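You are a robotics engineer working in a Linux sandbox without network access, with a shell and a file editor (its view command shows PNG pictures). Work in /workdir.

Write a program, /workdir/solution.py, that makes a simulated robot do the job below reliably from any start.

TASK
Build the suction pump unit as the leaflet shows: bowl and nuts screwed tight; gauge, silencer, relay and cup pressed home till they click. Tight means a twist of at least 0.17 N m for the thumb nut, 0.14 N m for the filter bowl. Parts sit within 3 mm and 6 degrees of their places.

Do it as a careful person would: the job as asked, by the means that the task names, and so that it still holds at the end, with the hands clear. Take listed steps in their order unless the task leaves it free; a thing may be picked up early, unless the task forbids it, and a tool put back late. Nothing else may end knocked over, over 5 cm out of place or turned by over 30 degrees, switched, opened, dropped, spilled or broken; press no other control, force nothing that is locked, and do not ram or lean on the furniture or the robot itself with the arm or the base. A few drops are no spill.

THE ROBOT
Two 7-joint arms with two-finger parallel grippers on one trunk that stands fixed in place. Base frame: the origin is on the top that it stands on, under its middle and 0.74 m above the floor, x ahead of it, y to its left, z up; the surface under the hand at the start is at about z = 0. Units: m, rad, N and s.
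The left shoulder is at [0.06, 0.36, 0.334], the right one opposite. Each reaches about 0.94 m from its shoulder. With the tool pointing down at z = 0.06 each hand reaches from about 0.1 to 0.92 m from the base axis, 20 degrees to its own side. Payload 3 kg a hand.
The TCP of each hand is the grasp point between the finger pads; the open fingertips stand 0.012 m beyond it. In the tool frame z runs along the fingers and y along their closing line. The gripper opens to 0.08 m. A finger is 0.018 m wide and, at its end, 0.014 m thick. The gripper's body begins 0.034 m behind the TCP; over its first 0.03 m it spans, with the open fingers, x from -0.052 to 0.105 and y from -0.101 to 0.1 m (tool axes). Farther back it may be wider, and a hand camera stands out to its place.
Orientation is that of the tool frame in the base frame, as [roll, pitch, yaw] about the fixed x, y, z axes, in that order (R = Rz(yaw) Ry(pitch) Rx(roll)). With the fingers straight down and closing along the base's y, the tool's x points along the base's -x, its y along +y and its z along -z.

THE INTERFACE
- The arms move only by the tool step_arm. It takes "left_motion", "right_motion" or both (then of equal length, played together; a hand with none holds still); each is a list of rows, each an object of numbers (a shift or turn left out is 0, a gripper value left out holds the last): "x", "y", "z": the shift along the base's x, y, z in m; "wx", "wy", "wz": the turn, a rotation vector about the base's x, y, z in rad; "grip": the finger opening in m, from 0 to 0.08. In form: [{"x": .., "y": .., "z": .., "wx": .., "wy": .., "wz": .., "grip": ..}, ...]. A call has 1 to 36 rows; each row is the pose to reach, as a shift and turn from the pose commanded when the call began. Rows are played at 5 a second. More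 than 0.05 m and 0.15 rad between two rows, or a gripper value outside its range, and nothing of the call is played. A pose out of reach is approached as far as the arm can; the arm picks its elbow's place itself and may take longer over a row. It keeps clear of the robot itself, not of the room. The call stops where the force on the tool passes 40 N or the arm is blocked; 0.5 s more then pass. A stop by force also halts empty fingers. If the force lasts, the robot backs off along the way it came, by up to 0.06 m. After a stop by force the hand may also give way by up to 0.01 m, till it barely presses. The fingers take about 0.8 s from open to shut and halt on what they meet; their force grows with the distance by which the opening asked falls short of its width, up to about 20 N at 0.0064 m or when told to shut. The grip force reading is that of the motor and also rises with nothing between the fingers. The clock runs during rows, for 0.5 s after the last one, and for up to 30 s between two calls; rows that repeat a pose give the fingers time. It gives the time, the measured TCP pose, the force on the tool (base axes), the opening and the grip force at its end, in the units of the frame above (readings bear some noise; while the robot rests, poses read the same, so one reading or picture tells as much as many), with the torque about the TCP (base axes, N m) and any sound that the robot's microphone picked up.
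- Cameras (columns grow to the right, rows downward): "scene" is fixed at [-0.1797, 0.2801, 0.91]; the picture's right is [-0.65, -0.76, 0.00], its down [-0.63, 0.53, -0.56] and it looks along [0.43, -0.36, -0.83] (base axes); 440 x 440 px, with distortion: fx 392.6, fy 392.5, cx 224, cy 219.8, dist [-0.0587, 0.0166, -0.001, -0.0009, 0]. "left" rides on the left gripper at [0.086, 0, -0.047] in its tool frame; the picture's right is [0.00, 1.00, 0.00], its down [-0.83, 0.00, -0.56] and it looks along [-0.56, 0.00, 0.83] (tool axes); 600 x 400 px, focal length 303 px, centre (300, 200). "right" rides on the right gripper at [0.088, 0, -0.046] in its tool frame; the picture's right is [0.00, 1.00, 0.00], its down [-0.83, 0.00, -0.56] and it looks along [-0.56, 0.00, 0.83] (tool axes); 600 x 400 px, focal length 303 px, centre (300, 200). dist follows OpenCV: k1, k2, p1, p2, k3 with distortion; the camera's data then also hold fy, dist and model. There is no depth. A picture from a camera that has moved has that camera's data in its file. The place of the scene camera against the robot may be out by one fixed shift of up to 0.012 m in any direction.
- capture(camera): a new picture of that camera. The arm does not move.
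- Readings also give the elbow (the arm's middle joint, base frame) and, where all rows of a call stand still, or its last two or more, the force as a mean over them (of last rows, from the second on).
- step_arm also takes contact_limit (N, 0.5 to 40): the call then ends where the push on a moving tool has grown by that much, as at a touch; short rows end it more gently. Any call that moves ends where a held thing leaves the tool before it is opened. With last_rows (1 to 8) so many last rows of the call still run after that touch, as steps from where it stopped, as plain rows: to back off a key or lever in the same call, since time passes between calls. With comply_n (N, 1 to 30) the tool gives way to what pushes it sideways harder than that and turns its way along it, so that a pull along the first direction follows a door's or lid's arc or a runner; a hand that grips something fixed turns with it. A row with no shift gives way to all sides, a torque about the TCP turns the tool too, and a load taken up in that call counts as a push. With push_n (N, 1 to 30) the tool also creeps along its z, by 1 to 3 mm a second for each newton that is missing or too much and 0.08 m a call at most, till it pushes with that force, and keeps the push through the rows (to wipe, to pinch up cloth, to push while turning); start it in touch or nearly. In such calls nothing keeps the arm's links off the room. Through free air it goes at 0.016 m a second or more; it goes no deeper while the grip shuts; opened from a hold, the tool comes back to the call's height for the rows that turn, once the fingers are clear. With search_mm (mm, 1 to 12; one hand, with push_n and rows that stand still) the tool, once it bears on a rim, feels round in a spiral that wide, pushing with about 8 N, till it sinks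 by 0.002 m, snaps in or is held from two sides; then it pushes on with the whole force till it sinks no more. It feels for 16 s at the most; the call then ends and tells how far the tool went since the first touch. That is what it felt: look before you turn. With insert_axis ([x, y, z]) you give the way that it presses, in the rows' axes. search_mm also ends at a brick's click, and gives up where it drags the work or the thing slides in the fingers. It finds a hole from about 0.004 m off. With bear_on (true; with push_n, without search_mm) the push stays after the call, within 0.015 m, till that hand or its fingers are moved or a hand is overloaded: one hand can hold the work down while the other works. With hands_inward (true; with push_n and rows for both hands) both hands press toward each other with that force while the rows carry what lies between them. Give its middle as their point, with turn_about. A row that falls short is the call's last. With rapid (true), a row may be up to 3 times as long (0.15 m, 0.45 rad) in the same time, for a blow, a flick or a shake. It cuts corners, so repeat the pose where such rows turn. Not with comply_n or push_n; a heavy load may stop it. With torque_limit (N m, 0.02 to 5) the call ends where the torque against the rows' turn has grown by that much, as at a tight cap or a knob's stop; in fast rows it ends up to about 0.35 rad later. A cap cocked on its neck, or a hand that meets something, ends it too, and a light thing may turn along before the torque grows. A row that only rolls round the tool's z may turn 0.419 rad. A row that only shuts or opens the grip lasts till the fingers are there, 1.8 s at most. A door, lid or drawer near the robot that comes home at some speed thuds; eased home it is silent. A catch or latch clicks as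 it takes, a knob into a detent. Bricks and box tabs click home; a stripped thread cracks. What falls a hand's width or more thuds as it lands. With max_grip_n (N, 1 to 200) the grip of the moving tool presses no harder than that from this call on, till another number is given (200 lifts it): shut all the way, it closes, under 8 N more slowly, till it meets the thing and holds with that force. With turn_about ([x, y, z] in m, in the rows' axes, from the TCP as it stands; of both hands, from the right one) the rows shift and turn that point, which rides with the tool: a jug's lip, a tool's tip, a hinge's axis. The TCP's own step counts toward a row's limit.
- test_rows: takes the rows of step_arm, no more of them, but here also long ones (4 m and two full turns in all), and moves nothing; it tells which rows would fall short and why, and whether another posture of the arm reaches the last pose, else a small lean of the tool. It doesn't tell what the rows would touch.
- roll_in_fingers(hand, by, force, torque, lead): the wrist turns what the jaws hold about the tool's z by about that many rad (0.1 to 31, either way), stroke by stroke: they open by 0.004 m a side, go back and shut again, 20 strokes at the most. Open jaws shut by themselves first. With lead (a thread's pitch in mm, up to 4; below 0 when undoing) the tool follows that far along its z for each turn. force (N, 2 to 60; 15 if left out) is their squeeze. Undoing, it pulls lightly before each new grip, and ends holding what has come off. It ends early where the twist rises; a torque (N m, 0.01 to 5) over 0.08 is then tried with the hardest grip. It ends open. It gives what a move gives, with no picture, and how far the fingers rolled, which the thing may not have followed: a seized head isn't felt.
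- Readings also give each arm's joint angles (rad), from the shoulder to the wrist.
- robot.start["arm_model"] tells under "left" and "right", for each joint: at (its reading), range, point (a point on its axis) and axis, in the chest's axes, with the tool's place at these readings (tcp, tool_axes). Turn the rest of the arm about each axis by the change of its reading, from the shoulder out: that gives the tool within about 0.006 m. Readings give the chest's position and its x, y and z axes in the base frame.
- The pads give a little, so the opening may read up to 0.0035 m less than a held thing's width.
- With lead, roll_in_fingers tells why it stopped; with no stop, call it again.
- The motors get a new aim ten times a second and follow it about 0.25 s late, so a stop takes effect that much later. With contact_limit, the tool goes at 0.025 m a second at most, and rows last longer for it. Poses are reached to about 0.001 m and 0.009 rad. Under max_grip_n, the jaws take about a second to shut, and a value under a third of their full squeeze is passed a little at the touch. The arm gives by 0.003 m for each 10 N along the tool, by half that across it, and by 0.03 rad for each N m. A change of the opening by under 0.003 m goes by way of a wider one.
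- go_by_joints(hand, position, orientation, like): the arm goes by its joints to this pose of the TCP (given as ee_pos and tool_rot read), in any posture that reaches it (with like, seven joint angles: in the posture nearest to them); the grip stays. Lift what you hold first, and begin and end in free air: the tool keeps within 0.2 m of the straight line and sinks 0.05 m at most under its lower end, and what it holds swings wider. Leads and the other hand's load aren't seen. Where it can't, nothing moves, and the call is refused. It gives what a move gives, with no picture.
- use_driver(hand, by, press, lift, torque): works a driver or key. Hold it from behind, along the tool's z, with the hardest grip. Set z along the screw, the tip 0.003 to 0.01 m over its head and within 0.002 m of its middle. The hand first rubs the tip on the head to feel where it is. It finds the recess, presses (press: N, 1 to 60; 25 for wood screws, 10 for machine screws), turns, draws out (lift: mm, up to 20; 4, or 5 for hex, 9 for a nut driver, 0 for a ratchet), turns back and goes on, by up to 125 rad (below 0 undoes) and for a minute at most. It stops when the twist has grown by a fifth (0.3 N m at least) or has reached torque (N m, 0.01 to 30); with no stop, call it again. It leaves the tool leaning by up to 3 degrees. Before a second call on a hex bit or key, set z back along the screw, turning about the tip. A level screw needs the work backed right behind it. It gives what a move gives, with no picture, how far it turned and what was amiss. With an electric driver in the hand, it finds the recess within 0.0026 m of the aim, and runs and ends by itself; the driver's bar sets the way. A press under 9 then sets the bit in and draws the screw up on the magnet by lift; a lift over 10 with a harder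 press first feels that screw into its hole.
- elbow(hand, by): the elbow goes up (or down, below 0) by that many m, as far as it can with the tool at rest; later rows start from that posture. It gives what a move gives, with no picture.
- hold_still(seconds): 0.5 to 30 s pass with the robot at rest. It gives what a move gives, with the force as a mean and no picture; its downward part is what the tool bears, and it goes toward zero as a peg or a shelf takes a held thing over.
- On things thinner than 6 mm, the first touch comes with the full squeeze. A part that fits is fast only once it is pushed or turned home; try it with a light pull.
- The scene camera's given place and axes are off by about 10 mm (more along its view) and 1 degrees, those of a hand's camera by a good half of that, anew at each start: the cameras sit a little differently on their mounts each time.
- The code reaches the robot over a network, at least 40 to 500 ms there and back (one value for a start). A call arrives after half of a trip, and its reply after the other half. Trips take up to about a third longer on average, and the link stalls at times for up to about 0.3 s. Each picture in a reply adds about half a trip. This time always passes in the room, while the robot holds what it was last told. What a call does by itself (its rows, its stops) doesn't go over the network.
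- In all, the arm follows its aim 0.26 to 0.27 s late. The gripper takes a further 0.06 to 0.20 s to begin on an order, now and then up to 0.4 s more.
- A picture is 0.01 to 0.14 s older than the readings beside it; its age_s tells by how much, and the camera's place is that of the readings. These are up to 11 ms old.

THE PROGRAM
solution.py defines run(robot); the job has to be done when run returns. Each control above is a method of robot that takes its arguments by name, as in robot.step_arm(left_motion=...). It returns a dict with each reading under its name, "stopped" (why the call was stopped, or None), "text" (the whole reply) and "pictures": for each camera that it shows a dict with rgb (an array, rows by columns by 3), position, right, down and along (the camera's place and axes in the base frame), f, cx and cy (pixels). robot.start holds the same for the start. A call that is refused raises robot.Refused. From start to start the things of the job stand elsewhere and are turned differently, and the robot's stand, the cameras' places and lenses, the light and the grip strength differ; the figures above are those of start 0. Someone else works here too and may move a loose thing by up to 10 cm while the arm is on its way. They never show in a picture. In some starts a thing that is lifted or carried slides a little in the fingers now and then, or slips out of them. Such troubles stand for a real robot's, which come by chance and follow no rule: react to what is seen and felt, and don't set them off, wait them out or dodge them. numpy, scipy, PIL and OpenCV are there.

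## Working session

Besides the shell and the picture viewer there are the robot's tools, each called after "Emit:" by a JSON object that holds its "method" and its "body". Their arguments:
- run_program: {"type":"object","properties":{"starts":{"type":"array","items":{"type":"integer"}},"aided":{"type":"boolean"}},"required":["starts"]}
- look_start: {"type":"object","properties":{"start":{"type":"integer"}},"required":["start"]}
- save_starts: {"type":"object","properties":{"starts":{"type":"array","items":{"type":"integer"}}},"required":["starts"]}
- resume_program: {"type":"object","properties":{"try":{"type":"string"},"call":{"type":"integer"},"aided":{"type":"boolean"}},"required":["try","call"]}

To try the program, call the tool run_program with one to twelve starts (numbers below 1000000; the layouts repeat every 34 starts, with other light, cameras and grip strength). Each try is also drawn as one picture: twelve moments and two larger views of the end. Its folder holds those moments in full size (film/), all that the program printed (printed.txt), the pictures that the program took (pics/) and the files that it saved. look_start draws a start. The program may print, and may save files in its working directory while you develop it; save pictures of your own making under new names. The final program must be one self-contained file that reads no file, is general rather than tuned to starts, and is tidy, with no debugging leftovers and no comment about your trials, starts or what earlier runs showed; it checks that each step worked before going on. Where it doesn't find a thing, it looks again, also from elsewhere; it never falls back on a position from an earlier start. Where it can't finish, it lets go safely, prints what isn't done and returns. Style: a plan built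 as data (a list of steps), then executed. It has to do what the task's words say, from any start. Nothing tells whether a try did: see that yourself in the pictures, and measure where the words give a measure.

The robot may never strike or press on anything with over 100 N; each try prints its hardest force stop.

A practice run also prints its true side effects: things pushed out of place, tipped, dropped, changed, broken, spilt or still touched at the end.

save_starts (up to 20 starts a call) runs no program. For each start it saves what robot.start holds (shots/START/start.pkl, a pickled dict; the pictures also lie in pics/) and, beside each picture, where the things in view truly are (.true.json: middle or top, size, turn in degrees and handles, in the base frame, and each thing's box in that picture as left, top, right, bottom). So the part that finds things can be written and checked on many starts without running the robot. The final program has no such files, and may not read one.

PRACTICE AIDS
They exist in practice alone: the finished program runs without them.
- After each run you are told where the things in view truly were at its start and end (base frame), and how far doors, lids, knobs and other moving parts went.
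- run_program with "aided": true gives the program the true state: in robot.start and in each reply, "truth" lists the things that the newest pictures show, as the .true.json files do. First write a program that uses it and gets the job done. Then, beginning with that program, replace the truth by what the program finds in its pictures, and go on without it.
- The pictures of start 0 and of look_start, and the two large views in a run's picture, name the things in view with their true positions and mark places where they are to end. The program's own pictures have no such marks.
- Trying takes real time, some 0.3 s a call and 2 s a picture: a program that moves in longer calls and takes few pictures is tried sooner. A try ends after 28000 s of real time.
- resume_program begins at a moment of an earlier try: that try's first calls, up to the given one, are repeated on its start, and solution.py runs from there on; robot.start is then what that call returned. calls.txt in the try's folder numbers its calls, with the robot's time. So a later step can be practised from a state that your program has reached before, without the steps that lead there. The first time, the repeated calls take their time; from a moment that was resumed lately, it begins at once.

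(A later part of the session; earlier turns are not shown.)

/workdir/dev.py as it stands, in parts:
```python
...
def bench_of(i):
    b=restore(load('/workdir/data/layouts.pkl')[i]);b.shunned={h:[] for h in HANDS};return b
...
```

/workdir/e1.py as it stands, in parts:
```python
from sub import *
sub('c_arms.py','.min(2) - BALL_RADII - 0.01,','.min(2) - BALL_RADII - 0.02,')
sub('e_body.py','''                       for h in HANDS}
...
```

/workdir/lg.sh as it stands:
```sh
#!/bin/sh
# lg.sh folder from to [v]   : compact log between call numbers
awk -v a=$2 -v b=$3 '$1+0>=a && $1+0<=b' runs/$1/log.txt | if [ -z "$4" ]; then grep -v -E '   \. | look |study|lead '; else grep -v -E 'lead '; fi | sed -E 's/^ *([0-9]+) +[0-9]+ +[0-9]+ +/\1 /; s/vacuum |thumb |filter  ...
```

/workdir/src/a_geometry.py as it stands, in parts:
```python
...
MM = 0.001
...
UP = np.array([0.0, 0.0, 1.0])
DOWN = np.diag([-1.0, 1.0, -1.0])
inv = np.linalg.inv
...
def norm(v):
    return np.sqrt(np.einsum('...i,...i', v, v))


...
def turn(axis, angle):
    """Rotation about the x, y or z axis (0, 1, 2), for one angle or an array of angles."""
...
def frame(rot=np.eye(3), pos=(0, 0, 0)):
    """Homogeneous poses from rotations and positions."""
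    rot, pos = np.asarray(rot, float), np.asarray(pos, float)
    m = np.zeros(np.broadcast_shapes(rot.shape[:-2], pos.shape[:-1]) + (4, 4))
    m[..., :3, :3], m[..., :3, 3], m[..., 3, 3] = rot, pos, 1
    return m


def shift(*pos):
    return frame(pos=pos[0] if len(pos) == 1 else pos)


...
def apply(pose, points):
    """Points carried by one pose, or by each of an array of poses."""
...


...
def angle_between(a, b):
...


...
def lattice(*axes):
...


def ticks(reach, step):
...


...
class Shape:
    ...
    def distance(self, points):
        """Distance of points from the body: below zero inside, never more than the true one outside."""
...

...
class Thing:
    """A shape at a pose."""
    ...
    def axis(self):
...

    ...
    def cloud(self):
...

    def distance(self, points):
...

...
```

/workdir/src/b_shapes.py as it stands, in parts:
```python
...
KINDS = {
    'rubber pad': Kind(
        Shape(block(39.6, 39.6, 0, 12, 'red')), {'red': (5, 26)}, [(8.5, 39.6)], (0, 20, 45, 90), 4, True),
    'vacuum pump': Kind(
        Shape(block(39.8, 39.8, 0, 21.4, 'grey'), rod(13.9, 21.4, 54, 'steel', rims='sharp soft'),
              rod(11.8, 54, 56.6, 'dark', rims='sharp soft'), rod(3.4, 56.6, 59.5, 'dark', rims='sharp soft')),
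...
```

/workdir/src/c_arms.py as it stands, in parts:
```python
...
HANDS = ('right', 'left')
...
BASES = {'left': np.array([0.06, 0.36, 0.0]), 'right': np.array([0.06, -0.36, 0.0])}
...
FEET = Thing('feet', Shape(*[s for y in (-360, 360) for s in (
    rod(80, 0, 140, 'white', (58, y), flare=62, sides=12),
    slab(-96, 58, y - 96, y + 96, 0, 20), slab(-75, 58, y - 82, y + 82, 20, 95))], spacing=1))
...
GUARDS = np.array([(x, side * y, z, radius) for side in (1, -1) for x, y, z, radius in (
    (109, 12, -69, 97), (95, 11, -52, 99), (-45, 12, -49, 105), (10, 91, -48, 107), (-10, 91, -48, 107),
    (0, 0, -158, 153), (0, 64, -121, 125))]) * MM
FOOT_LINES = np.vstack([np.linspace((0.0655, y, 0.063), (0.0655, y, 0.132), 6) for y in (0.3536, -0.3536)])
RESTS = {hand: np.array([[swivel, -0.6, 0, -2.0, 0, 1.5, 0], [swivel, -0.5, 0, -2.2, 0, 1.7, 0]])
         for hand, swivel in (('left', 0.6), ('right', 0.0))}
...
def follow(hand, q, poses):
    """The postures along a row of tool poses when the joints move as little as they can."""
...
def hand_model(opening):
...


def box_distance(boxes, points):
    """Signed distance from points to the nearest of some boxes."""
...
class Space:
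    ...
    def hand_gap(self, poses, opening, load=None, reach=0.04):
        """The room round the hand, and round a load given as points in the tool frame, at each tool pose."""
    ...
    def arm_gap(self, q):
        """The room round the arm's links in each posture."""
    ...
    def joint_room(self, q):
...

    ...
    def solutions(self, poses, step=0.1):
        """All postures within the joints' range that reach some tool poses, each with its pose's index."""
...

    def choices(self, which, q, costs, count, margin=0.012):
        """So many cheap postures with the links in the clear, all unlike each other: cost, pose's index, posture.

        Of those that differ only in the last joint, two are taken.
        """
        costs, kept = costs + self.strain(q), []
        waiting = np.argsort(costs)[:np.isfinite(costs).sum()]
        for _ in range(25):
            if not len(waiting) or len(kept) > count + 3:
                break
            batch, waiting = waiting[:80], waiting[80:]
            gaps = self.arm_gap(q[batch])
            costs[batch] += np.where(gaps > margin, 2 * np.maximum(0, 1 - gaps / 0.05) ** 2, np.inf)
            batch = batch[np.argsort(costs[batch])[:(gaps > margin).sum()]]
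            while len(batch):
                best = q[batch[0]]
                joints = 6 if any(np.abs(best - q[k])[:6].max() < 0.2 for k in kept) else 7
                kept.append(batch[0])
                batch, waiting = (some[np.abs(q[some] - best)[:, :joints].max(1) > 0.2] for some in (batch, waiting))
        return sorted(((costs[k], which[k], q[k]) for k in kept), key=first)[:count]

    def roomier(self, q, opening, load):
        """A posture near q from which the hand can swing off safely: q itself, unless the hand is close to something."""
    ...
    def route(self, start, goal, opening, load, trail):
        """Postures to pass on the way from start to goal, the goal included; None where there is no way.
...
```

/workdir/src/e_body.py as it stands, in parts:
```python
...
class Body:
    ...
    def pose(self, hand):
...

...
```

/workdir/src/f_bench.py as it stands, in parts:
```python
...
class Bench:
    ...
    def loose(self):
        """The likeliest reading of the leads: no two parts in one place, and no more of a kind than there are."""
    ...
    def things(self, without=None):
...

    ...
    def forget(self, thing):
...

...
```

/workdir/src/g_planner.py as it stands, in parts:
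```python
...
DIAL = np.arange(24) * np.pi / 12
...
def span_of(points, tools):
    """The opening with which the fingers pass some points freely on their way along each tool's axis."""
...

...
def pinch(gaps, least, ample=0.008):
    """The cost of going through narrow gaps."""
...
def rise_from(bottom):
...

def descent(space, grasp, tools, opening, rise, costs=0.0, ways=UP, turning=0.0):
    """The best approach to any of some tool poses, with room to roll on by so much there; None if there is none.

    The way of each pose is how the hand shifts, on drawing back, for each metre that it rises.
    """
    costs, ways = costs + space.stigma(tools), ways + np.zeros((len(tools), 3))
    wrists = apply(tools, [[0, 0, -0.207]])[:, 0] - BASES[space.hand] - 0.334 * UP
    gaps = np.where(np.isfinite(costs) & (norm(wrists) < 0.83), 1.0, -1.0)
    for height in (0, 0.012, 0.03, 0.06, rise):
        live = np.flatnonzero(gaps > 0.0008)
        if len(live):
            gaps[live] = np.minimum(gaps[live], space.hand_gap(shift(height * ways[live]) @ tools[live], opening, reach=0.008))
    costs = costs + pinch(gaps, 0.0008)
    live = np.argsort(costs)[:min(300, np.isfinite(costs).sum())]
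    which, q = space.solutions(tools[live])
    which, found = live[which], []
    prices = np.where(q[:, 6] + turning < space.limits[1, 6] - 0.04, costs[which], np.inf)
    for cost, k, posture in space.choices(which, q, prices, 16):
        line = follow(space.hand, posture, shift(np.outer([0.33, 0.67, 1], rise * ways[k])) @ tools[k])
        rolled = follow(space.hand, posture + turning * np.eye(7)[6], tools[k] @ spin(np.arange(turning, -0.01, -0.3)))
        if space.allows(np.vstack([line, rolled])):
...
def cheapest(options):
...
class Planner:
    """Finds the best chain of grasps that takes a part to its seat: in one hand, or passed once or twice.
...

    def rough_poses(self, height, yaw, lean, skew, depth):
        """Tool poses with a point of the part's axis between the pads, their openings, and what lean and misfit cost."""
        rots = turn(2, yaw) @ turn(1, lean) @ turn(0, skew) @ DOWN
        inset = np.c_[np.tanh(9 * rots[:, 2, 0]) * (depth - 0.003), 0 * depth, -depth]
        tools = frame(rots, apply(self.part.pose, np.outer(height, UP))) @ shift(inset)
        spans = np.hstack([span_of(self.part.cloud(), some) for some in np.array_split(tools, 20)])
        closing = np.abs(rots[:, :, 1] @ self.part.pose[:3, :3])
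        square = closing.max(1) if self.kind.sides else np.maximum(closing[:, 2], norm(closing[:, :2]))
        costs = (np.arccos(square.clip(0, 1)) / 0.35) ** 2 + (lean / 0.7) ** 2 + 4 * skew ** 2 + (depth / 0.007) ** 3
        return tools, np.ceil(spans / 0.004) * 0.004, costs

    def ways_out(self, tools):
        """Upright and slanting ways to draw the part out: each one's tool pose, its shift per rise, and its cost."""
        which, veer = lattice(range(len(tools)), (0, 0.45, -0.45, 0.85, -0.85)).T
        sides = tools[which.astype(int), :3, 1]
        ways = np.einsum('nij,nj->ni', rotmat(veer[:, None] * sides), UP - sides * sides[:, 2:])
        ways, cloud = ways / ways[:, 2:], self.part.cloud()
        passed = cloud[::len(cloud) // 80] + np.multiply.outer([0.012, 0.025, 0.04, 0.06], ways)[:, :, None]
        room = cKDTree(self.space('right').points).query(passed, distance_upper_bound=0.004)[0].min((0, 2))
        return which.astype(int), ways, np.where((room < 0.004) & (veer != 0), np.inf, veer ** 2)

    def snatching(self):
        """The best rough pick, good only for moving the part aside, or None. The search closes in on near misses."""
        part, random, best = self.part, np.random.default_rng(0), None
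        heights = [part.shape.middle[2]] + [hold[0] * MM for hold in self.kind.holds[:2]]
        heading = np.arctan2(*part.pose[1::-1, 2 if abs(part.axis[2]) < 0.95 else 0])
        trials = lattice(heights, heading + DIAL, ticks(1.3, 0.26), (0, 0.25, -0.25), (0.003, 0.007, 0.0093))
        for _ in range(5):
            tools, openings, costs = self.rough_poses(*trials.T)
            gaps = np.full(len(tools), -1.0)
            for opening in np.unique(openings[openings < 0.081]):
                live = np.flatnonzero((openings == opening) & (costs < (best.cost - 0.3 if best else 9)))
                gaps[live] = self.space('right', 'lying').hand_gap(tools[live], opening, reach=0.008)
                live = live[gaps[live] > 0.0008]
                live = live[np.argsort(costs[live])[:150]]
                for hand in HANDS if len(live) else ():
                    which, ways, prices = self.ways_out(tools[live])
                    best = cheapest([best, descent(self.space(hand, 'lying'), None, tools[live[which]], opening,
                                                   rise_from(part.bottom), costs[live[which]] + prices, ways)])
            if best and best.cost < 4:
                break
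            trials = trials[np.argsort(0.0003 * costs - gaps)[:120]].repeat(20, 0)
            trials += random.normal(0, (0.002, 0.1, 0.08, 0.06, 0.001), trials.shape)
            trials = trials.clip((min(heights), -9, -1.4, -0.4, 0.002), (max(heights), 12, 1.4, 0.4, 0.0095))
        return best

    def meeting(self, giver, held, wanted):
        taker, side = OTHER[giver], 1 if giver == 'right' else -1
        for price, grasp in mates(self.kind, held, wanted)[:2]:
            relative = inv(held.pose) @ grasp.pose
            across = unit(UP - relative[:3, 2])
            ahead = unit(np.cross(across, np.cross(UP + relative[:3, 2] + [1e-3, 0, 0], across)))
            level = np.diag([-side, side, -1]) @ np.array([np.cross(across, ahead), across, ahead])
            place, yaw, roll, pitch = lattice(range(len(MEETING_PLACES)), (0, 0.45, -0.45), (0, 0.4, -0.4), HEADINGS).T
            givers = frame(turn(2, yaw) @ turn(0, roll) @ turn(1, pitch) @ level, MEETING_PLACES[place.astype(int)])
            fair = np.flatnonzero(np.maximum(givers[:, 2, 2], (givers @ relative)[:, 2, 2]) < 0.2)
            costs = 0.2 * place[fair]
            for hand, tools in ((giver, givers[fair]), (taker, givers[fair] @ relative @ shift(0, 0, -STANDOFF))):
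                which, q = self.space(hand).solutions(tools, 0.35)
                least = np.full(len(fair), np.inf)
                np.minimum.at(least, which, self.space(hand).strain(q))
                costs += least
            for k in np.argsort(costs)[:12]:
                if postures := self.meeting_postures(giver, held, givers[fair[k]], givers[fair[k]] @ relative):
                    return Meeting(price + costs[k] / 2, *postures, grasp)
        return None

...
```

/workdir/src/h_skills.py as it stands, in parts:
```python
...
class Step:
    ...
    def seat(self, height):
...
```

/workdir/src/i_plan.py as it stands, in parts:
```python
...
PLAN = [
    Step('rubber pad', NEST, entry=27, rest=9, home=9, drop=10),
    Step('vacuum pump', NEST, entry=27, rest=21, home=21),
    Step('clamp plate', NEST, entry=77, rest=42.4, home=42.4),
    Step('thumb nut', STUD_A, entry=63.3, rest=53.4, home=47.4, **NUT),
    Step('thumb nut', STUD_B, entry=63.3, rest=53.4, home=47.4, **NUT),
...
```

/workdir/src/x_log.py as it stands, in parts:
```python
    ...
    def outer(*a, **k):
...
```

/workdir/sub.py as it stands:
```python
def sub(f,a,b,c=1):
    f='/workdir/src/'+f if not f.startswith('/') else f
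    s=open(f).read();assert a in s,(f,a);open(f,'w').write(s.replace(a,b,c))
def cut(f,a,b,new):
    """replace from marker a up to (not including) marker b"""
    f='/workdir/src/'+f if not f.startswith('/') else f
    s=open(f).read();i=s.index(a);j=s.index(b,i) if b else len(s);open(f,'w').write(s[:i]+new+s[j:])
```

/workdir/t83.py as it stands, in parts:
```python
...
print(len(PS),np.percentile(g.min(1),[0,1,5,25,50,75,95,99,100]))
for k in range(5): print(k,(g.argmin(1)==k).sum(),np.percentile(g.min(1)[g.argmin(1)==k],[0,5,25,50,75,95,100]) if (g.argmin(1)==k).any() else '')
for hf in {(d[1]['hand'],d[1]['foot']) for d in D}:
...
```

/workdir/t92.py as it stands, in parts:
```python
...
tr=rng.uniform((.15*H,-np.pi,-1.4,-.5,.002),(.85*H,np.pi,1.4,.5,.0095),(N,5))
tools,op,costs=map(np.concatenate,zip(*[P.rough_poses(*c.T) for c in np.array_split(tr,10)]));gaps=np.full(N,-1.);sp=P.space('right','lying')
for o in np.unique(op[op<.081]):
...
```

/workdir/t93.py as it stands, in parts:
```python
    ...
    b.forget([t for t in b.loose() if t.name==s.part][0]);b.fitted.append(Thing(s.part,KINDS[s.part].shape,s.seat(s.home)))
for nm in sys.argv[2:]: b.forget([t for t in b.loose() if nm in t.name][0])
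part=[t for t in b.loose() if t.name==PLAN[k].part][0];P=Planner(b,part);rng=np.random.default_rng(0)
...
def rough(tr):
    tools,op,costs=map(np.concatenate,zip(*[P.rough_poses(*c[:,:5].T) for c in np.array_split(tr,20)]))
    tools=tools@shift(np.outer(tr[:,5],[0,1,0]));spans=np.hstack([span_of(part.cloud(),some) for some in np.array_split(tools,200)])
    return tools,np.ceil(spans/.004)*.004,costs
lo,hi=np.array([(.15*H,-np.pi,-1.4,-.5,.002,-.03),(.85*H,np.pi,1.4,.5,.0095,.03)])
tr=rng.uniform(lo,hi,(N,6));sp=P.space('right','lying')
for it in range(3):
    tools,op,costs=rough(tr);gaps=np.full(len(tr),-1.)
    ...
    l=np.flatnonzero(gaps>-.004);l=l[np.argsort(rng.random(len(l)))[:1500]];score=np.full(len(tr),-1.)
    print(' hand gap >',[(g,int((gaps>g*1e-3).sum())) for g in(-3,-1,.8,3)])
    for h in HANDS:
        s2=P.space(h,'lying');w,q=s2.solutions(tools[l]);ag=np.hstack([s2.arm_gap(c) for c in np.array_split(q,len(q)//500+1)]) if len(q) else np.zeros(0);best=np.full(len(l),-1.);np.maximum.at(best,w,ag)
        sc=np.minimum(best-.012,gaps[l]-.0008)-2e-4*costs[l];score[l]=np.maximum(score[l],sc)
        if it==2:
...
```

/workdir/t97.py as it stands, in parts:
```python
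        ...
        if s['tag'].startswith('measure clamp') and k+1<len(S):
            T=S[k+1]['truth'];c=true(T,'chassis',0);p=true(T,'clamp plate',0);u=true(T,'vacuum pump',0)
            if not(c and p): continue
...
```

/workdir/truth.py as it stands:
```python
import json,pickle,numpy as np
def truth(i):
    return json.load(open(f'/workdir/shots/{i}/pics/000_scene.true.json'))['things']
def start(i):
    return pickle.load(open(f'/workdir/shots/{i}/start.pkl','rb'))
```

```bash
cd /workdir; sed -i "s/,0);p=true(T,'clamp plate',0);u=true(T,'vacuum pump',0)/,UP);p=true(T,'clamp plate',UP);u=true(T,'vacuum pump',UP)/" t97.py; python3 t97.py | cut -c4-; W=180 ./lg.sh 029_start226 180 192 v | grep -v 'look\|study\|REFUSED'; W=180 ./lg.sh 029_start226 222 236 v | grep -v 'look\|study\|REFUSED'
```

```text
_start136 [ 0.8  0.5 45. ] dyaw 0.0 tilt 0 pump [-0.1  1.6 51. ]
_start137 [ 0.3 -0.7 45. ] dyaw 0.0 tilt 0 pump [-0.7 -0.5 51. ]
_start138 [-0.3 -0.1 45. ] dyaw 0.0 tilt 0 pump [ 0.7 -0.1 51. ]
_start139 [-2.  -0.5 45. ] dyaw 0.0 tilt 0 pump [-1.  -0.5 51. ]
_start140 [ 0.5  0.3 45. ] dyaw 0.0 tilt 0 pump [-0.5  0.2 51. ]
_start145 [ 1.2  0.6 45. ] dyaw 0.0 tilt 0 pump [ 1.1 -0.4 51. ]
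_start148 [-0.7  0.1 45. ] dyaw -1.0 tilt 0 pump [-0.8  1.1 51. ]
_start149 [ 1.  1. 45.] dyaw 0.0 tilt 0 pump [-0. -0. 51.]
_start151 [-1.  1. 45.] dyaw 180.0 tilt 0 pump [ 0. -0. 51.]
_start153 [ 1. -0. 49.] dyaw 0.0 tilt 0 pump [-0. -0. 51.]
_start153 [-1. -0. 45.] dyaw 0.0 tilt 0 pump [-0. -0. 51.]
_start170 [ 0.8  0.5 45. ] dyaw 0.0 tilt 0 pump [-0.2  0.6 51. ]
_start171 [-1.6  0.6 45. ] dyaw 0.0 tilt 0 pump [ 0.3 -0.7 51. ]
_start173 [-0.  -0.4 45. ] dyaw 0.0 tilt 0 pump [ 1.  -0.3 51. ]
_start174 [ 0.6 -0.7 45. ] dyaw 0.0 tilt 0 pump [-0.4 -0.8 51. ]
_start175 [-0.7  0.1 45. ] dyaw 0.0 tilt 0 pump [ 0.2  1.1 51. ]
_start177 [ 1.2 -0.1 45. ] dyaw 0.0 tilt 0 pump [ 0.1  0.8 51. ]
_start178 [-1.2 -0.6 45. ] dyaw 1.0 tilt 0 pump [-0.2 -0.6 51. ]
_start180 [-0. -1. 45.] dyaw 0.0 tilt 0 pump [ 1. -0. 51.]
_start181 [ 0.1  0.8 45. ] dyaw -180.0 tilt 0 pump [ 1.2 -0.1 51. ]
_start184 [-1. -1. 45.] dyaw 0.0 tilt 0 pump [ 0. -1. 51.]
_start188 [-0.2 -0.4 45. ] dyaw 0.0 tilt 0 pump [-0.3 -1.4 51. ]
_start189 [ 0.  1. 45.] dyaw 0.0 tilt 0 pump [ 0. -0. 51.]
_start206 [-0.3  0.9 45. ] dyaw 0.0 tilt 0 pump [ 0.7 -0.1 51. ]
_start216 [ 1.3  0.2 49. ] dyaw 0.0 tilt 0 pump [ 1.3  0.2 51. ]
_start216 [-0.7  0.1 45. ] dyaw 0.0 tilt 0 pump [ 0.3  0.1 51. ]
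_start217 [-0.  1. 45.] dyaw 0.0 tilt 0 pump [-1.  1. 51.]
_start219 [ 0. -0. 45.] dyaw 180.0 tilt 0 pump [ 0. -0. 51.]
_start220 [ 0.8 -0.5 45. ] dyaw 0.0 tilt 0 pump [-0.2 -0.4 51. ]
_start221 [ 1. -0. 45.] dyaw 0.0 tilt 0 pump [-0.  1. 51.]
_start225 [ 0.  0. 45.] dyaw 0.0 tilt 0 pump [ 0.  0. 51.]
_start226 [-1.3  0.4 49. ] dyaw 0.0 tilt 0 pump [-0.2 -0.6 51. ]
_start226 [ 0.8 -1.5 56. ] dyaw 181.0 tilt 12 pump [-0.2 -0.6 51. ]
_start226 [ 0.8 -0.5 45. ] dyaw 180.0 tilt 0 pump [-0.2 -0.6 51. ]
_start227 [-0.3  0.9 45. ] dyaw 0.0 tilt 0 pump [ 0.7  0.9 51. ]
_start229 [ 0.4 -0.2 45. ] dyaw 0.0 tilt 0 pump [ 0.5  0.8 51. ]
_start231 [ 1.1  0.9 45. ] dyaw 0.0 tilt 0 pump [ 1.1  0.9 51. ]
_start232 [ 1.  2. 45.] dyaw 0.0 tilt 0 pump [ 0.  1. 51.]
182 . l grip 62.6 > [359.0 564.5 590.7] F [ 0. -1.  0.] o62.7 g0   
187 . l rows4 [-1.0 -0.1 -70.9] lim6 > [278.7 -2.8 48.7] F [0. 1. 0.] o62.7 g0   
188 . l rows9 [-0.0 -0.4 -26.9] lim4 > [279.2 -3.8 20.2] F [-0.  0.  2.] o62.7 g0   
189 . l grip 0.0 > [278.9 -3.3 20.5] F [-0.  0.  0.] o56.7 g1 STOP row 1 (left hand): the force on the tool passed its limit at 40 N (the readings are from after the   
190 . l grip 62.7 > [278.9 -3.4 20.3] F [0. 1. 0.] o62.9 g0   
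190 !! close_on left <plate [279 -3 11] t0 y-33 err[-0.3 -0.2 1.3]> [278.7 -3.2 21.8] 0.0456 the fingers missed the plate
190 .. pick  the fingers missed the plate
191 . l rows5 [-0.0 0.0 97.7] lim10 > [280.4 -5.9 118.9] F [-0.  0.  1.] o62.9 g0   
191 find plate
191 examine <plate [280 -3 10] t0 y147 err[0.6 1.2 -0.5]>
222 regard (view#222, view#220) = 0.0003802
222 in hand was <plate [316 -179 108] t0 y-93 err[-0.4 -1.3 -1.2]> now <plate [316 -179 108] t0 y-93 err[-0.4 -1.2 -0.9]>
222 refit_chassis (view#222, view#220) (<plate [316 -179 108] t0 y-93 err[-0.4 -1.2 -0.9]>) = 0.001219
223 . l rows2 [-1.0 0.5 -22.6] lim5 > [313.6 -177.2 97.9] F [-0.  0. -1.] o44.9 g39   
224 . l rows29 [1.0 0.3 -43.1] lim4 > [314.4 -178.2 91.5] F [ 0.  0. -1.] o44.9 g39 STOP row 7 (left hand): the force on the tool changed by as much as was asked
225 . l grope > [314.7 -179.5 68.9] F [ 1. -0. -0.] o44.9 g39 STOP row 3 (left hand): it sank and bears again, or is held from two sides
226 . l grip 52.8 > [314.7 -179.6 69.2] F [0. 0. 0.] o52.9 g0   
227 . l rows3 [-0.0 0.0 51.5] lim10 > [314.5 -180.2 121.2] F [-0. -0. -0.] o52.9 g0   
227 measure plate left
232 refit_chassis (view#228, view#232) = 0.001562
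232 examine <plate [316 -179 51] t1 y-93 err[0.7 0.8 -5.4] T12>
236 = (<plate [315 -180 56] t12 y-92 err[-0.0 0.2 0.2]>)
236 !! measure  the plate does not sit on its site
236 .. insert  the plate does not sit on its site
236 find plate
236 examine <plate [315 -180 56] t12 y-92 err[-0.0 0.2 0.2]>
```

```bash
cd /workdir; cp -r src src_old5; python3 - <<'E'
from sub import *
sub('g_planner.py','''    def rough_poses(self, height, yaw, lean, skew, depth):
        """Tool poses with a point of the part's axis between the pads, their openings, and what lean and misfit cost."""
        rots = turn(2, yaw) @ turn(1, lean) @ turn(0, skew) @ DOWN
        inset = np.c_[np.tanh(9 * rots[:, 2, 0]) * (depth - 0.003), 0 * depth, -depth]
''','''    def rough_poses(self, height, yaw, lean, skew, depth, aside):
        """Tool poses with a point of the part's axis between the pads, their openings, and what lean and misfit cost.

        Where the hand stands aside, one finger rakes the part to the middle as it shuts.
        """
        rots = turn(2, yaw) @ turn(1, lean) @ turn(0, skew) @ DOWN
        inset = np.c_[np.tanh(9 * rots[:, 2, 0]) * (depth - 0.003), aside, -depth]
''')
sub('g_planner.py','''        costs = (np.arccos(square.clip(0, 1)) / 0.35) ** 2 + (lean / 0.7) ** 2 + 4 * skew ** 2 + (depth / 0.007) ** 3
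        return tools, np.ceil(spans / 0.004) * 0.004, costs
''','''        costs = (np.arccos(square.clip(0, 1)) / 0.35) ** 2 + (lean / 0.7) ** 2 + 4 * skew ** 2 + (depth / 0.007) ** 3
        return tools, np.ceil(spans / 0.004) * 0.004, costs + np.abs(aside) / 0.015
''')
cut('g_planner.py','    def snatching(self):','    def meeting(self','''    def snatching(self):
        """The best rough pick, good only for moving the part aside, or None. The search closes in on near misses."""
        part, best = self.part, None
        spaces = [self.space(hand, 'lying') for hand in HANDS]
        random = np.random.default_rng(sum(len(space.shunned) for space in spaces))
        heights = [part.shape.middle[2]] + [hold[0] * MM for hold in self.kind.holds[:2]]
        heading = np.arctan2(*part.pose[1::-1, 2 if abs(part.axis[2]) < 0.95 else 0])
        trials = lattice(heights, heading + DIAL, ticks(1.3, 0.26), (0, 0.25, -0.25), (0.003, 0.007, 0.0093), [0])
        for generation in range(12):
            tools, openings, costs = self.rough_poses(*trials.T)
            gaps, slack = np.full((2, len(tools)), -1.0)
            for opening in np.unique(openings[openings < 0.081]):
                live = np.flatnonzero((openings == opening) & (costs < (best.cost - 0.3 if best else 11)))
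                gaps[live] = spaces[0].hand_gap(tools[live], opening, reach=0.008)
            live = np.argsort(0.0003 * costs - gaps.clip(None, 0.004))[:min(500, (gaps > -1).sum())]
            room = np.max([space.arm_room(tools[live]) for space in spaces], 0)
            slack[live] = np.minimum(gaps[live] - 0.0008, (room - 0.012) / 2)
            for opening, space in product(np.unique(openings[slack > 0]), spaces):
                live = np.flatnonzero((openings == opening) & (slack > 0))
                live = live[np.argsort(costs[live])[:100]]
                which, ways, prices = self.ways_out(tools[live])
                best = cheapest([best, descent(space, None, tools[live[which]], opening, rise_from(part.bottom),
                                               costs[live[which]] + prices, ways)])
            if best and best.cost < 4 + generation:
                break
            fittest = np.argsort(0.0003 * costs - slack)
            niches = np.unique(np.rint(trials[fittest, 1:3] / 0.3), axis=0, return_index=True)[1]
            trials = trials[np.r_[fittest[:70], fittest[np.sort(niches)[:50]]]].repeat(20, 0)
            trials += random.normal(0, (0.002, 0.1, 0.08, 0.06, 0.001, 0.005), trials.shape)
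            trials = trials.clip((min(heights), -9, -1.4, -0.45, 0.002, -0.03), (max(heights), 12, 1.4, 0.45, 0.0095, 0.03))
        return best

''')
sub('c_arms.py','''    def choices(self''','''    def arm_room(self, poses):
        """The most room that any posture leaves round the links at each tool pose."""
        which, q = self.solutions(poses)
        room = np.full(len(poses), -0.05)
        for at in range(0, len(q), 500):
            np.maximum.at(room, which[at:at + 500], self.arm_gap(q[at:at + 500]))
        return room

    def choices(self''')
E
cat > t98.py <<'E'
from dev import *
for a in sys.argv[1:]:
    i,k,*rm=a.split(':');i,k=int(i),int(k);b=bench_of(i)
    for s in PLAN[:k]:
        b.forget([t for t in b.loose() if t.name==s.part][0]);b.fitted.append(Thing(s.part,KINDS[s.part].shape,s.seat(s.home)))
    for nm in rm: b.forget([t for t in b.loose() if nm in t.name][0])
    part=min([t for t in b.loose() if t.name==PLAN[k].part],key=lambda t:norm(t.centre-BASES['right']));P=Planner(b,part);t=time.time()
    G=[0];rp=P.rough_poses
    def r(*a): G[0]+=1;return rp(*a)
    P.rough_poses=r;A=P.snatching()
    if not A: print(a,part.name,None,'%.0fs'%(time.time()-t));continue
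    T=A.tools[0];sp=P.space(A.hand,'lying')
    try: w=b.space(A.hand,b.things(),transit=True);way=w.route(RESTS[A.hand][0],w.roomier(A.hovers[0],A.opening,None),A.opening,None,[])
    except Exception as e: way=str(e)
    print(a,part.name,A.hand,'c%.1f o%.0f'%(A.cost,A.opening*1e3),'lean%.2f skew%.2f'%(angle_between(T[:3,2],-UP),T[2,1]),'part',(apply(inv(T),part.centre)*1e3).round(),'gap%.1f'%(sp.hand_gap(T[None],A.opening)[0]*1e3),A.hovers[0].round(2),'way',way and len(way),'gen',G[0],'%.0fs'%(time.time()-t),flush=True)
E
(python3 t98.py 0:9 1:5 14:12 24:9 28:5 > o2.txt 2>&1 &) ; python3 t98.py 20:9:gauge 6:5 2:5 11:5 11:6; sleep 15; cat o2.txt
```

```text
20:9:gauge bronze silencer right c10.5 o76 lean0.81 skew-0.01 part [ -0. -12.  14.] gap1.0 [ 1.71  1.14 -1.47 -2.86  0.78  1.66 -1.03] way 4 gen 10 12s
6:5 valve coil None 13s
2:5 valve coil left c3.8 o44 lean0.85 skew-0.15 part [-5. -1.  8.] gap1.8 [-0.11  0.89 -1.15 -2.33 -0.24  2.96 -1.29] way 2 gen 2 7s
11:5 valve coil right c3.8 o40 lean1.04 skew0.00 part [-9. -0.  8.] gap3.3 [-0.54  0.04  0.3  -2.77 -0.17  1.77 -0.05] way 1 gen 1 2s
11:6 filter element left c3.6 o32 lean0.85 skew0.14 part [-9. -1. 11.] gap1.4 [-0.92  0.94 -0.33 -1.3  -0.65  1.99 -1.29] way 1 gen 2 7s
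0:9 bronze silencer left c7.6 o64 lean0.79 skew0.01 part [  4. -20.  18.] gap1.0 [-0.98  1.23 -0.47 -0.83 -0.36  1.9  -1.33] way 3 gen 5 8s
1:5 valve coil right c8.1 o56 lean1.02 skew-0.20 part [-9.  8. 11.] gap1.3 [-0.41 -0.   -0.07 -2.79 -0.08  1.77  0.2 ] way 1 gen 9 18s
14:12 relay left c7.9 o64 lean0.39 skew-0.34 part [-5. -4. 16.] gap0.9 [-0.54  0.6  -0.77 -2.1   0.16  2.74 -1.09] way 1 gen 6 21s
24:9 bronze silencer right c4.8 o28 lean1.03 skew-0.06 part [-9. -0.  8.] gap2.1 [-0.24 -0.   -0.21 -2.78  0.01  1.75  0.08] way 1 gen 3 7s
```

```bash
cd /workdir; cat o2.txt | tail -1; python3 - <<'E'
s=open('t93.py').read()
s=s.replace("P.rough_poses(*c[:,:5].T)","P.rough_poses(*c.T)").replace("    tools=tools@shift(np.outer(tr[:,5],[0,1,0]));spans=np.hstack([span_of(part.cloud(),some) for some in np.array_split(tools,200)])\n    return tools,np.ceil(spans/.004)*.004,costs","    return tools,op,costs")
s=s.replace("for nm in sys.argv[2:]: b.forget([t for t in b.loose() if nm in t.name][0])","if 'board' in sys.argv: b.boards=[]\nM=float(sys.argv[2])*1e-3").replace("best-.012","best-M").replace("range(3)","range(5)").replace("it==2","it==4").replace("print(' hand gap","0 and print(' hand gap").replace("[:3]","[:2]")
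open('t99.py','w').write(s)
E
(python3 t99.py 6:5 5 > o2.txt &); python3 t99.py 6:5 12 board; sleep 3; cat o2.txt
```

```text
28:5 valve coil left c4.1 o44 lean0.94 skew-0.11 part [-10.   2.  11.] gap1.5 [-0.26  1.04 -1.11 -2.12 -0.19  3.02 -1.44] way 1 gen 2 6s
6:5 valve coil [  99. -482.   13.] tilt90 axis [0.72 0.69 0.  ] wall-0.589 [-2.862 -0.97  -2.862 -3.037 -2.862  0.017 -3.648]
    right gap-0.6 arm15 cost6.9 o80 [ 0.025  2.451 -0.454  0.411  0.009  0.027] [-0.42  0.6   0.03 -2.78  2.38  3.56  1.  ] feet25 wall15
    right gap-0.6 arm12 cost6.9 o76 [ 0.026  2.444 -0.448  0.393  0.01   0.026] [-0.46  0.59  0.05 -2.79  2.37  3.55  1.  ] feet24 wall12
6:5 valve coil [  99. -482.   13.] tilt90 axis [0.72 0.69 0.  ] wall-0.589 [-2.862 -0.97  -2.862 -3.037 -2.862  0.017 -3.648]
    right gap-1.1 arm7 cost6.7 o64 [ 0.024  2.468 -0.518  0.397  0.01   0.018] [-0.48  0.64  0.07 -2.73  2.43  3.61  0.9 ] wall7
    right gap-1.3 arm4 cost5.8 o72 [ 0.025  2.426 -0.433  0.356  0.009  0.024] [-0.52  0.57  0.07 -2.8   2.36  3.53  1.  ] feet23 wall4
```

```bash
cd /workdir; python3 - <<'E'
from sub import *
cut('g_planner.py','''        rots = turn(2, yaw) @ turn(1, lean) @ turn(0, skew) @ DOWN
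        inset''','    def ways_out','''        rots = turn(2, yaw) @ turn(1, lean) @ turn(0, skew) @ DOWN
        closing = np.abs(rots[:, :, 1] @ self.part.pose[:3, :3])
        square = closing.max(1) if self.kind.sides else np.maximum(closing[:, 2], norm(closing[:, :2]))
        on_flats = self.kind.flips & ((closing[:, 2] > 0.7) | bool(self.kind.sides))
        spare = 0.2 * np.ptp(self.part.shape.corners, axis=0).min() * on_flats * (depth / 0.0095) ** 2
        inset = np.c_[np.tanh(9 * rots[:, 2, 0]) * (depth - 0.003), aside, -depth - spare]
        tools = frame(rots, apply(self.part.pose, np.outer(height, UP))) @ shift(inset)
        spans = np.hstack([span_of(self.part.cloud(), some) for some in np.array_split(tools, 20)])
        costs = (np.arccos(square.clip(0, 1)) / 0.35) ** 2 + (lean / 0.7) ** 2 + 4 * skew ** 2 + (depth / 0.007) ** 3
        return tools, np.ceil(spans / 0.004) * 0.004, costs + np.abs(aside) / 0.015

''')
E
(python3 t98.py 14:12 0:9:element 20:9 > o2.txt 2>&1 &) ; python3 t98.py 6:5 1:5 29:10 31:10; sleep 12; cat o2.txt
```

```text
6:5 valve coil None 14s
1:5 valve coil right c8.1 o56 lean1.02 skew-0.20 part [-9.  8. 11.] gap1.3 [-0.41 -0.   -0.07 -2.79 -0.08  1.77  0.2 ] way 1 gen 9 15s
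29:10 vacuum gauge left c2.4 o56 lean0.57 skew0.21 part [ 6. -3. 14.] gap1.9 [-0.7   0.57 -0.72 -2.21 -0.17  3.11  1.3 ] way 1 gen 1 3s
31:10 vacuum gauge left c2.0 o52 lean0.46 skew0.04 part [-5.  0. 15.] gap2.2 [-0.49  1.13 -1.06 -1.56  0.59  2.23  1.33] way 2 gen 2 6s
14:12 relay left c7.1 o68 lean0.36 skew-0.32 part [-5. -7. 19.] gap2.0 [-0.57  0.58 -0.75 -2.1   0.2   2.74 -1.18] way 1 gen 5 18s
Traceback (most recent call last):
  File "/workdir/t98.py", line 6, in <module>
    for nm in rm: b.forget([t for t in b.loose() if nm in t.name][0])
                           ~~~~~~~~~~~~~~~~~~~~~~~~~~~~~~~~~~~~~~^^^
IndexError: list index out of range
```

```bash
cd /workdir; cat >> t99.py <<'E'
j=np.argmax(score);T=tools[j];o=op[j];print(T.round(3),o)
boxes,probes=hand_model(round(o,3));pr=apply(T,probes);print('table',pr[:,2].min())
G=np.vstack([GUARDS]+[(0,s*(o/2+.007),.004,.111) for s in(1,-1)]);print('guards',((norm(apply(T,G[:,:3])[:,None]-FOOT_LINES).min(1)-G[:,3])*1e3).round(1))
print('wall',pr[:,1].min()-b.wall,'feet',FEET.distance(pr).min())
for t in b.things(): 
    d=box_distance(boxes,apply(inv(T),t.cloud())).min()
    if d<.01: print(t.name,d)
E
python3 t99.py 6:5 12 & python3 t98.py 20:9 0:9; wait
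```

```text
6:5 valve coil [  99. -482.   13.] tilt90 axis [0.72 0.69 0.  ] wall-0.589 [-2.862 -0.97  -2.862 -3.037 -2.862  0.017 -3.648]
    right gap0.6 arm15 cost7.6 o60 [ 0.025  2.468 -0.544  0.457  0.01   0.02 ] [-0.43  0.66  0.07 -2.7   2.46  3.67  0.9 ] wall15
    right gap0.3 arm16 cost7.5 o60 [ 0.025  2.483 -0.534  0.441  0.01   0.02 ] [-0.43  0.65  0.06 -2.72  2.45  3.65  0.9 ] wall16
[[ 0.669 -0.381 -0.639  0.104]
 [-0.533 -0.844 -0.055 -0.488]
 [-0.518  0.378 -0.768  0.036]
 [ 0.     0.     0.     1.   ]] 0.06
table 0.0013031876149205007
guards [153.7 135.   17.5 110.4  97.7  36.   79.1 145.1 126.5   1.7  22.3   3.7  36.   33.2  56.6  11.8]
wall 0.005005263013703631 feet 0.02037564
board 0.00061891787
valve coil 0.003922346
20:9 bronze silencer None 13s
0:9 bronze silencer left c7.6 o64 lean0.79 skew0.01 part [  4. -20.  18.] gap1.0 [-0.98  1.23 -0.47 -0.83 -0.36  1.9  -1.33] way 3 gen 5 10s
```

```bash
cd /workdir; python3 - <<'E'
from sub import *
sub('g_planner.py','def descent(space, grasp, tools, opening, rise, costs=0.0, ways=UP, turning=0.0):','def descent(space, grasp, tools, opening, rise, costs=0.0, ways=UP, turning=0.0, least=0.0008):')
sub('g_planner.py','live = np.flatnonzero(gaps > 0.0008)\n        if len(live):','live = np.flatnonzero(gaps > least)\n        if len(live):')
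sub('g_planner.py','costs = costs + pinch(gaps, 0.0008)','costs = costs + pinch(gaps, least)')
cut('g_planner.py','    def snatching(self):','    def meeting(self','''    def snatching(self):
        """The best rough pick, good only for moving the part aside, or None.

        The search breeds from its near misses, and puts up with less and less room as it goes on.
        """
        part, best = self.part, None
        spaces = [self.space(hand, 'lying') for hand in HANDS]
        random = np.random.default_rng(sum(len(space.shunned) for space in spaces))
        heights = [part.shape.middle[2]] + [hold[0] * MM for hold in self.kind.holds[:2]]
        heading = np.arctan2(*part.pose[1::-1, 2 if abs(part.axis[2]) < 0.95 else 0])
        trials = lattice(heights, heading + DIAL, ticks(1.3, 0.26), (0, 0.25, -0.25), (0.003, 0.007, 0.0093), [0])
        bounds = np.array([(min(heights), heading, -1.4, -0.5, 0.002, -0.03), (max(heights), heading + 6.5, 1.4, 0.5, 0.0095, 0.03)])
        for generation, least in enumerate(np.linspace(0.001, -0.0008, 14)):
            tools, openings, costs = self.rough_poses(*trials.T)
            gaps, slack = np.full((2, len(tools)), -1.0)
            for opening in np.unique(openings[openings < 0.081]):
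                live = np.flatnonzero((openings == opening) & (costs < (best.cost - 0.3 if best else 11)))
                gaps[live] = spaces[0].hand_gap(tools[live], opening, reach=0.008)
            live = np.argsort(0.0003 * costs - gaps.clip(None, 0.004))[:min(1000, (gaps > -1).sum())]
            room = np.max([space.arm_room(tools[live]) for space in spaces], 0)
            slack[live] = np.minimum(gaps[live] - least, (room - 0.012) / 2)
            for opening, space in product(np.unique(openings[slack > 0]), spaces):
                live = np.flatnonzero((openings == opening) & (slack > 0))
                live = live[np.argsort(costs[live])[:100]]
                which, ways, prices = self.ways_out(tools[live])
                best = cheapest([best, descent(space, None, tools[live[which]], opening, rise_from(part.bottom),
                                               costs[live[which]] + prices, ways, least=least)])
            if best and best.cost < 4 + generation:
                break
            fittest = np.argsort(0.0002 * costs - slack)
            niches = np.unique(np.rint(trials[fittest, 1:3] / 0.4), axis=0, return_index=True)[1]
            trials = trials[np.r_[fittest[:30], fittest[np.sort(niches)[:30]]]].repeat(25, 0)
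            trials += random.normal(0, (0.002, 0.1, 0.08, 0.06, 0.001, 0.005), trials.shape) * random.random((len(trials), 1))
            trials = np.vstack([trials.clip(*bounds), random.uniform(*bounds, (3000, 6))])
        return best

''')
E
(python3 t98.py 14:12 0:9 20:9:gauge > o2.txt 2>&1 &) ; python3 t98.py 6:5 1:5 24:9; sleep 8; cat o2.txt
```

```text
6:5 valve coil None 27s
1:5 valve coil right c8.8 o60 lean1.03 skew-0.18 part [-7. 10. 10.] gap0.8 [-0.48  0.01  0.   -2.79 -0.1   1.77  0.17] way 1 gen 6 19s
24:9 bronze silencer right c5.1 o32 lean1.05 skew-0.14 part [-13.   3.  11.] gap2.7 [-0.25  0.01 -0.18 -2.76  0.02  1.71  0.17] way 1 gen 3 11s
14:12 relay left c7.7 o60 lean0.40 skew-0.34 part [-7. -5. 21.] gap1.4 [-0.58  0.56 -0.74 -2.13  0.05  2.77 -1.09] way 1 gen 5 34s
0:9 bronze silencer right c7.5 o52 lean0.79 skew0.03 part [ -0. -13.  13.] gap1.2 [ 1.81  1.18 -1.47 -2.88  0.8   1.67 -1.14] way 4 gen 5 12s
```

```bash
cd /workdir; cat > t100.py <<'E'
from dev import *
b=bench_of(6)
for s in PLAN[:5]:
    b.forget([t for t in b.loose() if t.name==s.part][0]);b.fitted.append(Thing(s.part,KINDS[s.part].shape,s.seat(s.home)))
part=[t for t in b.loose() if t.name=='valve coil'][0];P=Planner(b,part)
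tools,op,c=P.rough_poses(*np.array([[0.025,2.483,-0.534,0.441,0.0095,0.02]]*20).T);T=tools[0];sp=P.space('right','lying');print(op[0],c[0],sp.hand_gap(tools[:1],op[0]))
q0=np.array([-0.43,0.65,0.06,-2.72,2.45,3.65,0.9]);print(b.body.limits['right'])
for dx,dy in product((-.3,0,.3,.6,1),(-.3,0,.3)):
    w=np.array([dx,dy,1]);P_=shift(np.outer([.012,.03,.06,.1],w))@T;L=follow('right',q0,P_)
    print(dx,dy,(sp.hand_gap(P_,op[0],reach=.008)*1e3).round(1),(sp.arm_gap(np.nan_to_num(L))*1e3).round(),sp.joint_room(L).round(2))
E
python3 t100.py; cat o2.txt | tail -1
```

```text
0.06 7.490769786641518 [0.]
[[-2.862 -0.97  -2.862 -3.037 -2.862  0.017 -3.648]
 [ 2.862  1.728  2.862 -0.105  2.862  3.718  2.077]]
-0.3 -0.3 [ -1.5  -6.5 -15.5 -27.5] [  9.  -2. -20. -46.] [ 0.05  0.01 -0.05 -0.14]
-0.3 0 [-3.2 -4.  -4.  -4. ] [ 13.   9.   2. -11.] [ 0.05  0.02 -0.03 -0.13]
-0.3 0.3 [-4.  -4.  -4.  -5.7] [ 17.  15.  -5. -21.] [ 0.05  0.03 -0.02 -0.11]
0 -0.3 [ -1.1  -6.5 -15.5 -27.5] [  8.  -3. -22. -47.] [ 0.04 -0.01 -0.09 -0.19]
0 0 [ 0.  -0.2 -0.2  0.5] [ 12.   8.  -0. -12.] [ 0.04 -0.   -0.07 -0.18]
0 0.3 [-2.8 -4.  -4.  -4. ] [17. 19.  3. -4.] [ 0.04  0.01 -0.06 -0.16]
0.3 -0.3 [ -1.1  -6.5 -15.5 -27.5] [  8.  -4. -23. -48.] [ 0.03 -0.03 -0.12 -0.24]
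0.3 0 [2.  2.5 2.5 2.5] [ 12.   7.  -2. -13.] [ 0.03 -0.02 -0.11 -0.23]
0.3 0.3 [-1.3 -3.4 -4.  -3.9] [16. 18. 14. 17.] [ 0.03 -0.02 -0.1  -0.21]
0.6 -0.3 [ -1.1  -6.5 -15.5 -27.5] [  7.  -5. -24. -48.] [ 0.02 -0.05 -0.16 -0.29]
0.6 0 [2.5 2.5 2.5 2.5] [ 11.   6.  -3. -13.] [ 0.02 -0.04 -0.15 -0.28]
0.6 0.3 [0.4 1.4 7.6 8. ] [16. 17. 18. 21.] [ 0.02 -0.04 -0.14 -0.27]
1 -0.3 [ -1.1  -6.5 -15.5 -27.5] [  6.  -6. -26. -48.] [ 0.01 -0.08 -0.2  -0.36]
1 0 [2.5 2.5 2.5 2.5] [ 11.   4.  -4. -13.] [ 0.01 -0.07 -0.19 -0.35]
1 0.3 [2.7 8.  8.  8. ] [15. 15. 17. 22.] [ 0.01 -0.06 -0.18 -0.34]
20:9:gauge bronze silencer None 26s
```

```bash
cd /workdir; cat > t101.py <<'E'
from dev import *
import dev
a=sys.argv[1];i,k,*rm=a.split(':');i,k=int(i),int(k);b=bench_of(i)
for s in PLAN[:k]:
    b.forget([t for t in b.loose() if t.name==s.part][0]);b.fitted.append(Thing(s.part,KINDS[s.part].shape,s.seat(s.home)))
for nm in rm: b.forget([t for t in b.loose() if nm in t.name][0])
part=min([t for t in b.loose() if t.name==PLAN[k].part],key=lambda t:norm(t.centre-BASES['right']));P=Planner(b,part)
src=open('src/g_planner.py').read();src=src[src.index('    def snatching'):src.index('    def meeting(self')]
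src=src.replace("            if best and best.cost < 4","            j=np.argmax(slack-.0002*costs);print(generation,(slack>0).sum(),'%.1f %.1f'%(slack[j]*1e3,gaps[j]*1e3),trials[j].round(3),costs[j].round(1),best and round(best.cost,1))\n            if best and best.cost < 4")
import textwrap;exec(textwrap.dedent(src),vars(dev));dev.snatching(P)
E
python3 t101.py 20:9:gauge > o2.txt & python3 t101.py 6:5; wait; cat o2.txt
```

```text
0 0 -5.0 -4.0 [ 0.015  2.335 -0.26   0.25   0.009  0.   ] 3.2 None
1 0 -4.9 -4.0 [ 0.015  2.343 -0.262  0.239  0.007  0.   ] 1.8 None
2 0 -4.7 -4.0 [ 0.015  2.42  -0.314  0.191  0.006 -0.001] 1.5 None
3 0 -4.6 -4.0 [ 0.015  2.431 -0.313  0.181  0.006 -0.   ] 1.4 None
4 0 -4.4 -4.0 [ 0.015  2.41  -0.311  0.189  0.006  0.001] 1.3 None
5 0 -4.3 -4.0 [ 0.016  2.468 -0.319  0.177  0.005 -0.   ] 1.3 None
6 0 -4.2 -4.0 [ 0.015  2.474 -0.316  0.167  0.005  0.   ] 1.2 None
7 0 -4.0 -4.0 [ 0.016  2.48  -0.313  0.167  0.005  0.   ] 1.2 None
8 0 -2.6 -2.7 [ 0.025  5.793  0.913 -0.3    0.007 -0.001] 5.9 None
9 0 -2.2 -2.4 [ 0.025  5.809  0.906 -0.307  0.007 -0.002] 6.0 None
10 0 -1.1 -1.5 [ 0.025  5.843  0.92  -0.288  0.007 -0.001] 6.3 None
11 0 -0.9 -1.4 [ 0.025  5.84   0.917 -0.289  0.007 -0.002] 6.2 None
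12 1 0.1 -0.5 [ 0.025  5.836  0.934 -0.303  0.008 -0.002] 7.1 None
13 5 0.6 -0.2 [ 0.024  5.817  0.96  -0.317  0.009 -0.   ] 7.7 None
0 0 -5.0 -4.0 [0.03  2.255 0.    0.25  0.007 0.   ] 1.3 None
1 0 -3.7 -2.8 [ 0.036  4.849 -0.004 -0.248  0.009  0.   ] 4.8 None
2 0 -2.6 -1.9 [ 0.036  2.332 -0.009  0.217  0.01  -0.002] 2.9 None
3 0 -1.8 -1.2 [ 0.036  2.344 -0.011  0.214  0.01  -0.003] 3.0 None
4 0 -1.5 -1.1 [ 0.036  2.35  -0.015  0.209  0.01  -0.003] 3.0 None
5 0 -1.3 -1.0 [ 0.036  2.349 -0.014  0.208  0.01  -0.003] 2.9 None
6 0 -1.0 -0.8 [ 0.036  2.34  -0.018  0.175  0.01  -0.005] 3.0 None
7 0 -0.7 -0.6 [ 0.033  2.329 -0.117  0.117  0.008 -0.007] 2.4 None
8 1 0.1 -0.1 [ 0.036  2.343 -0.068  0.119  0.01  -0.009] 3.3 None
9 5 0.2 -0.0 [ 0.036  2.339 -0.069  0.106  0.009 -0.009] 3.2 None
10 30 0.4 0.0 [ 0.036  2.339 -0.078  0.109  0.01  -0.009] 3.3 None
11 78 0.6 0.1 [ 0.036  2.336 -0.078  0.112  0.009 -0.009] 3.2 None
12 122 0.8 0.2 [ 0.036  2.336 -0.083  0.117  0.01  -0.009] 3.3 None
13 124 1.0 0.2 [ 0.036  2.334 -0.083  0.117  0.009 -0.009] 3.3 None
```

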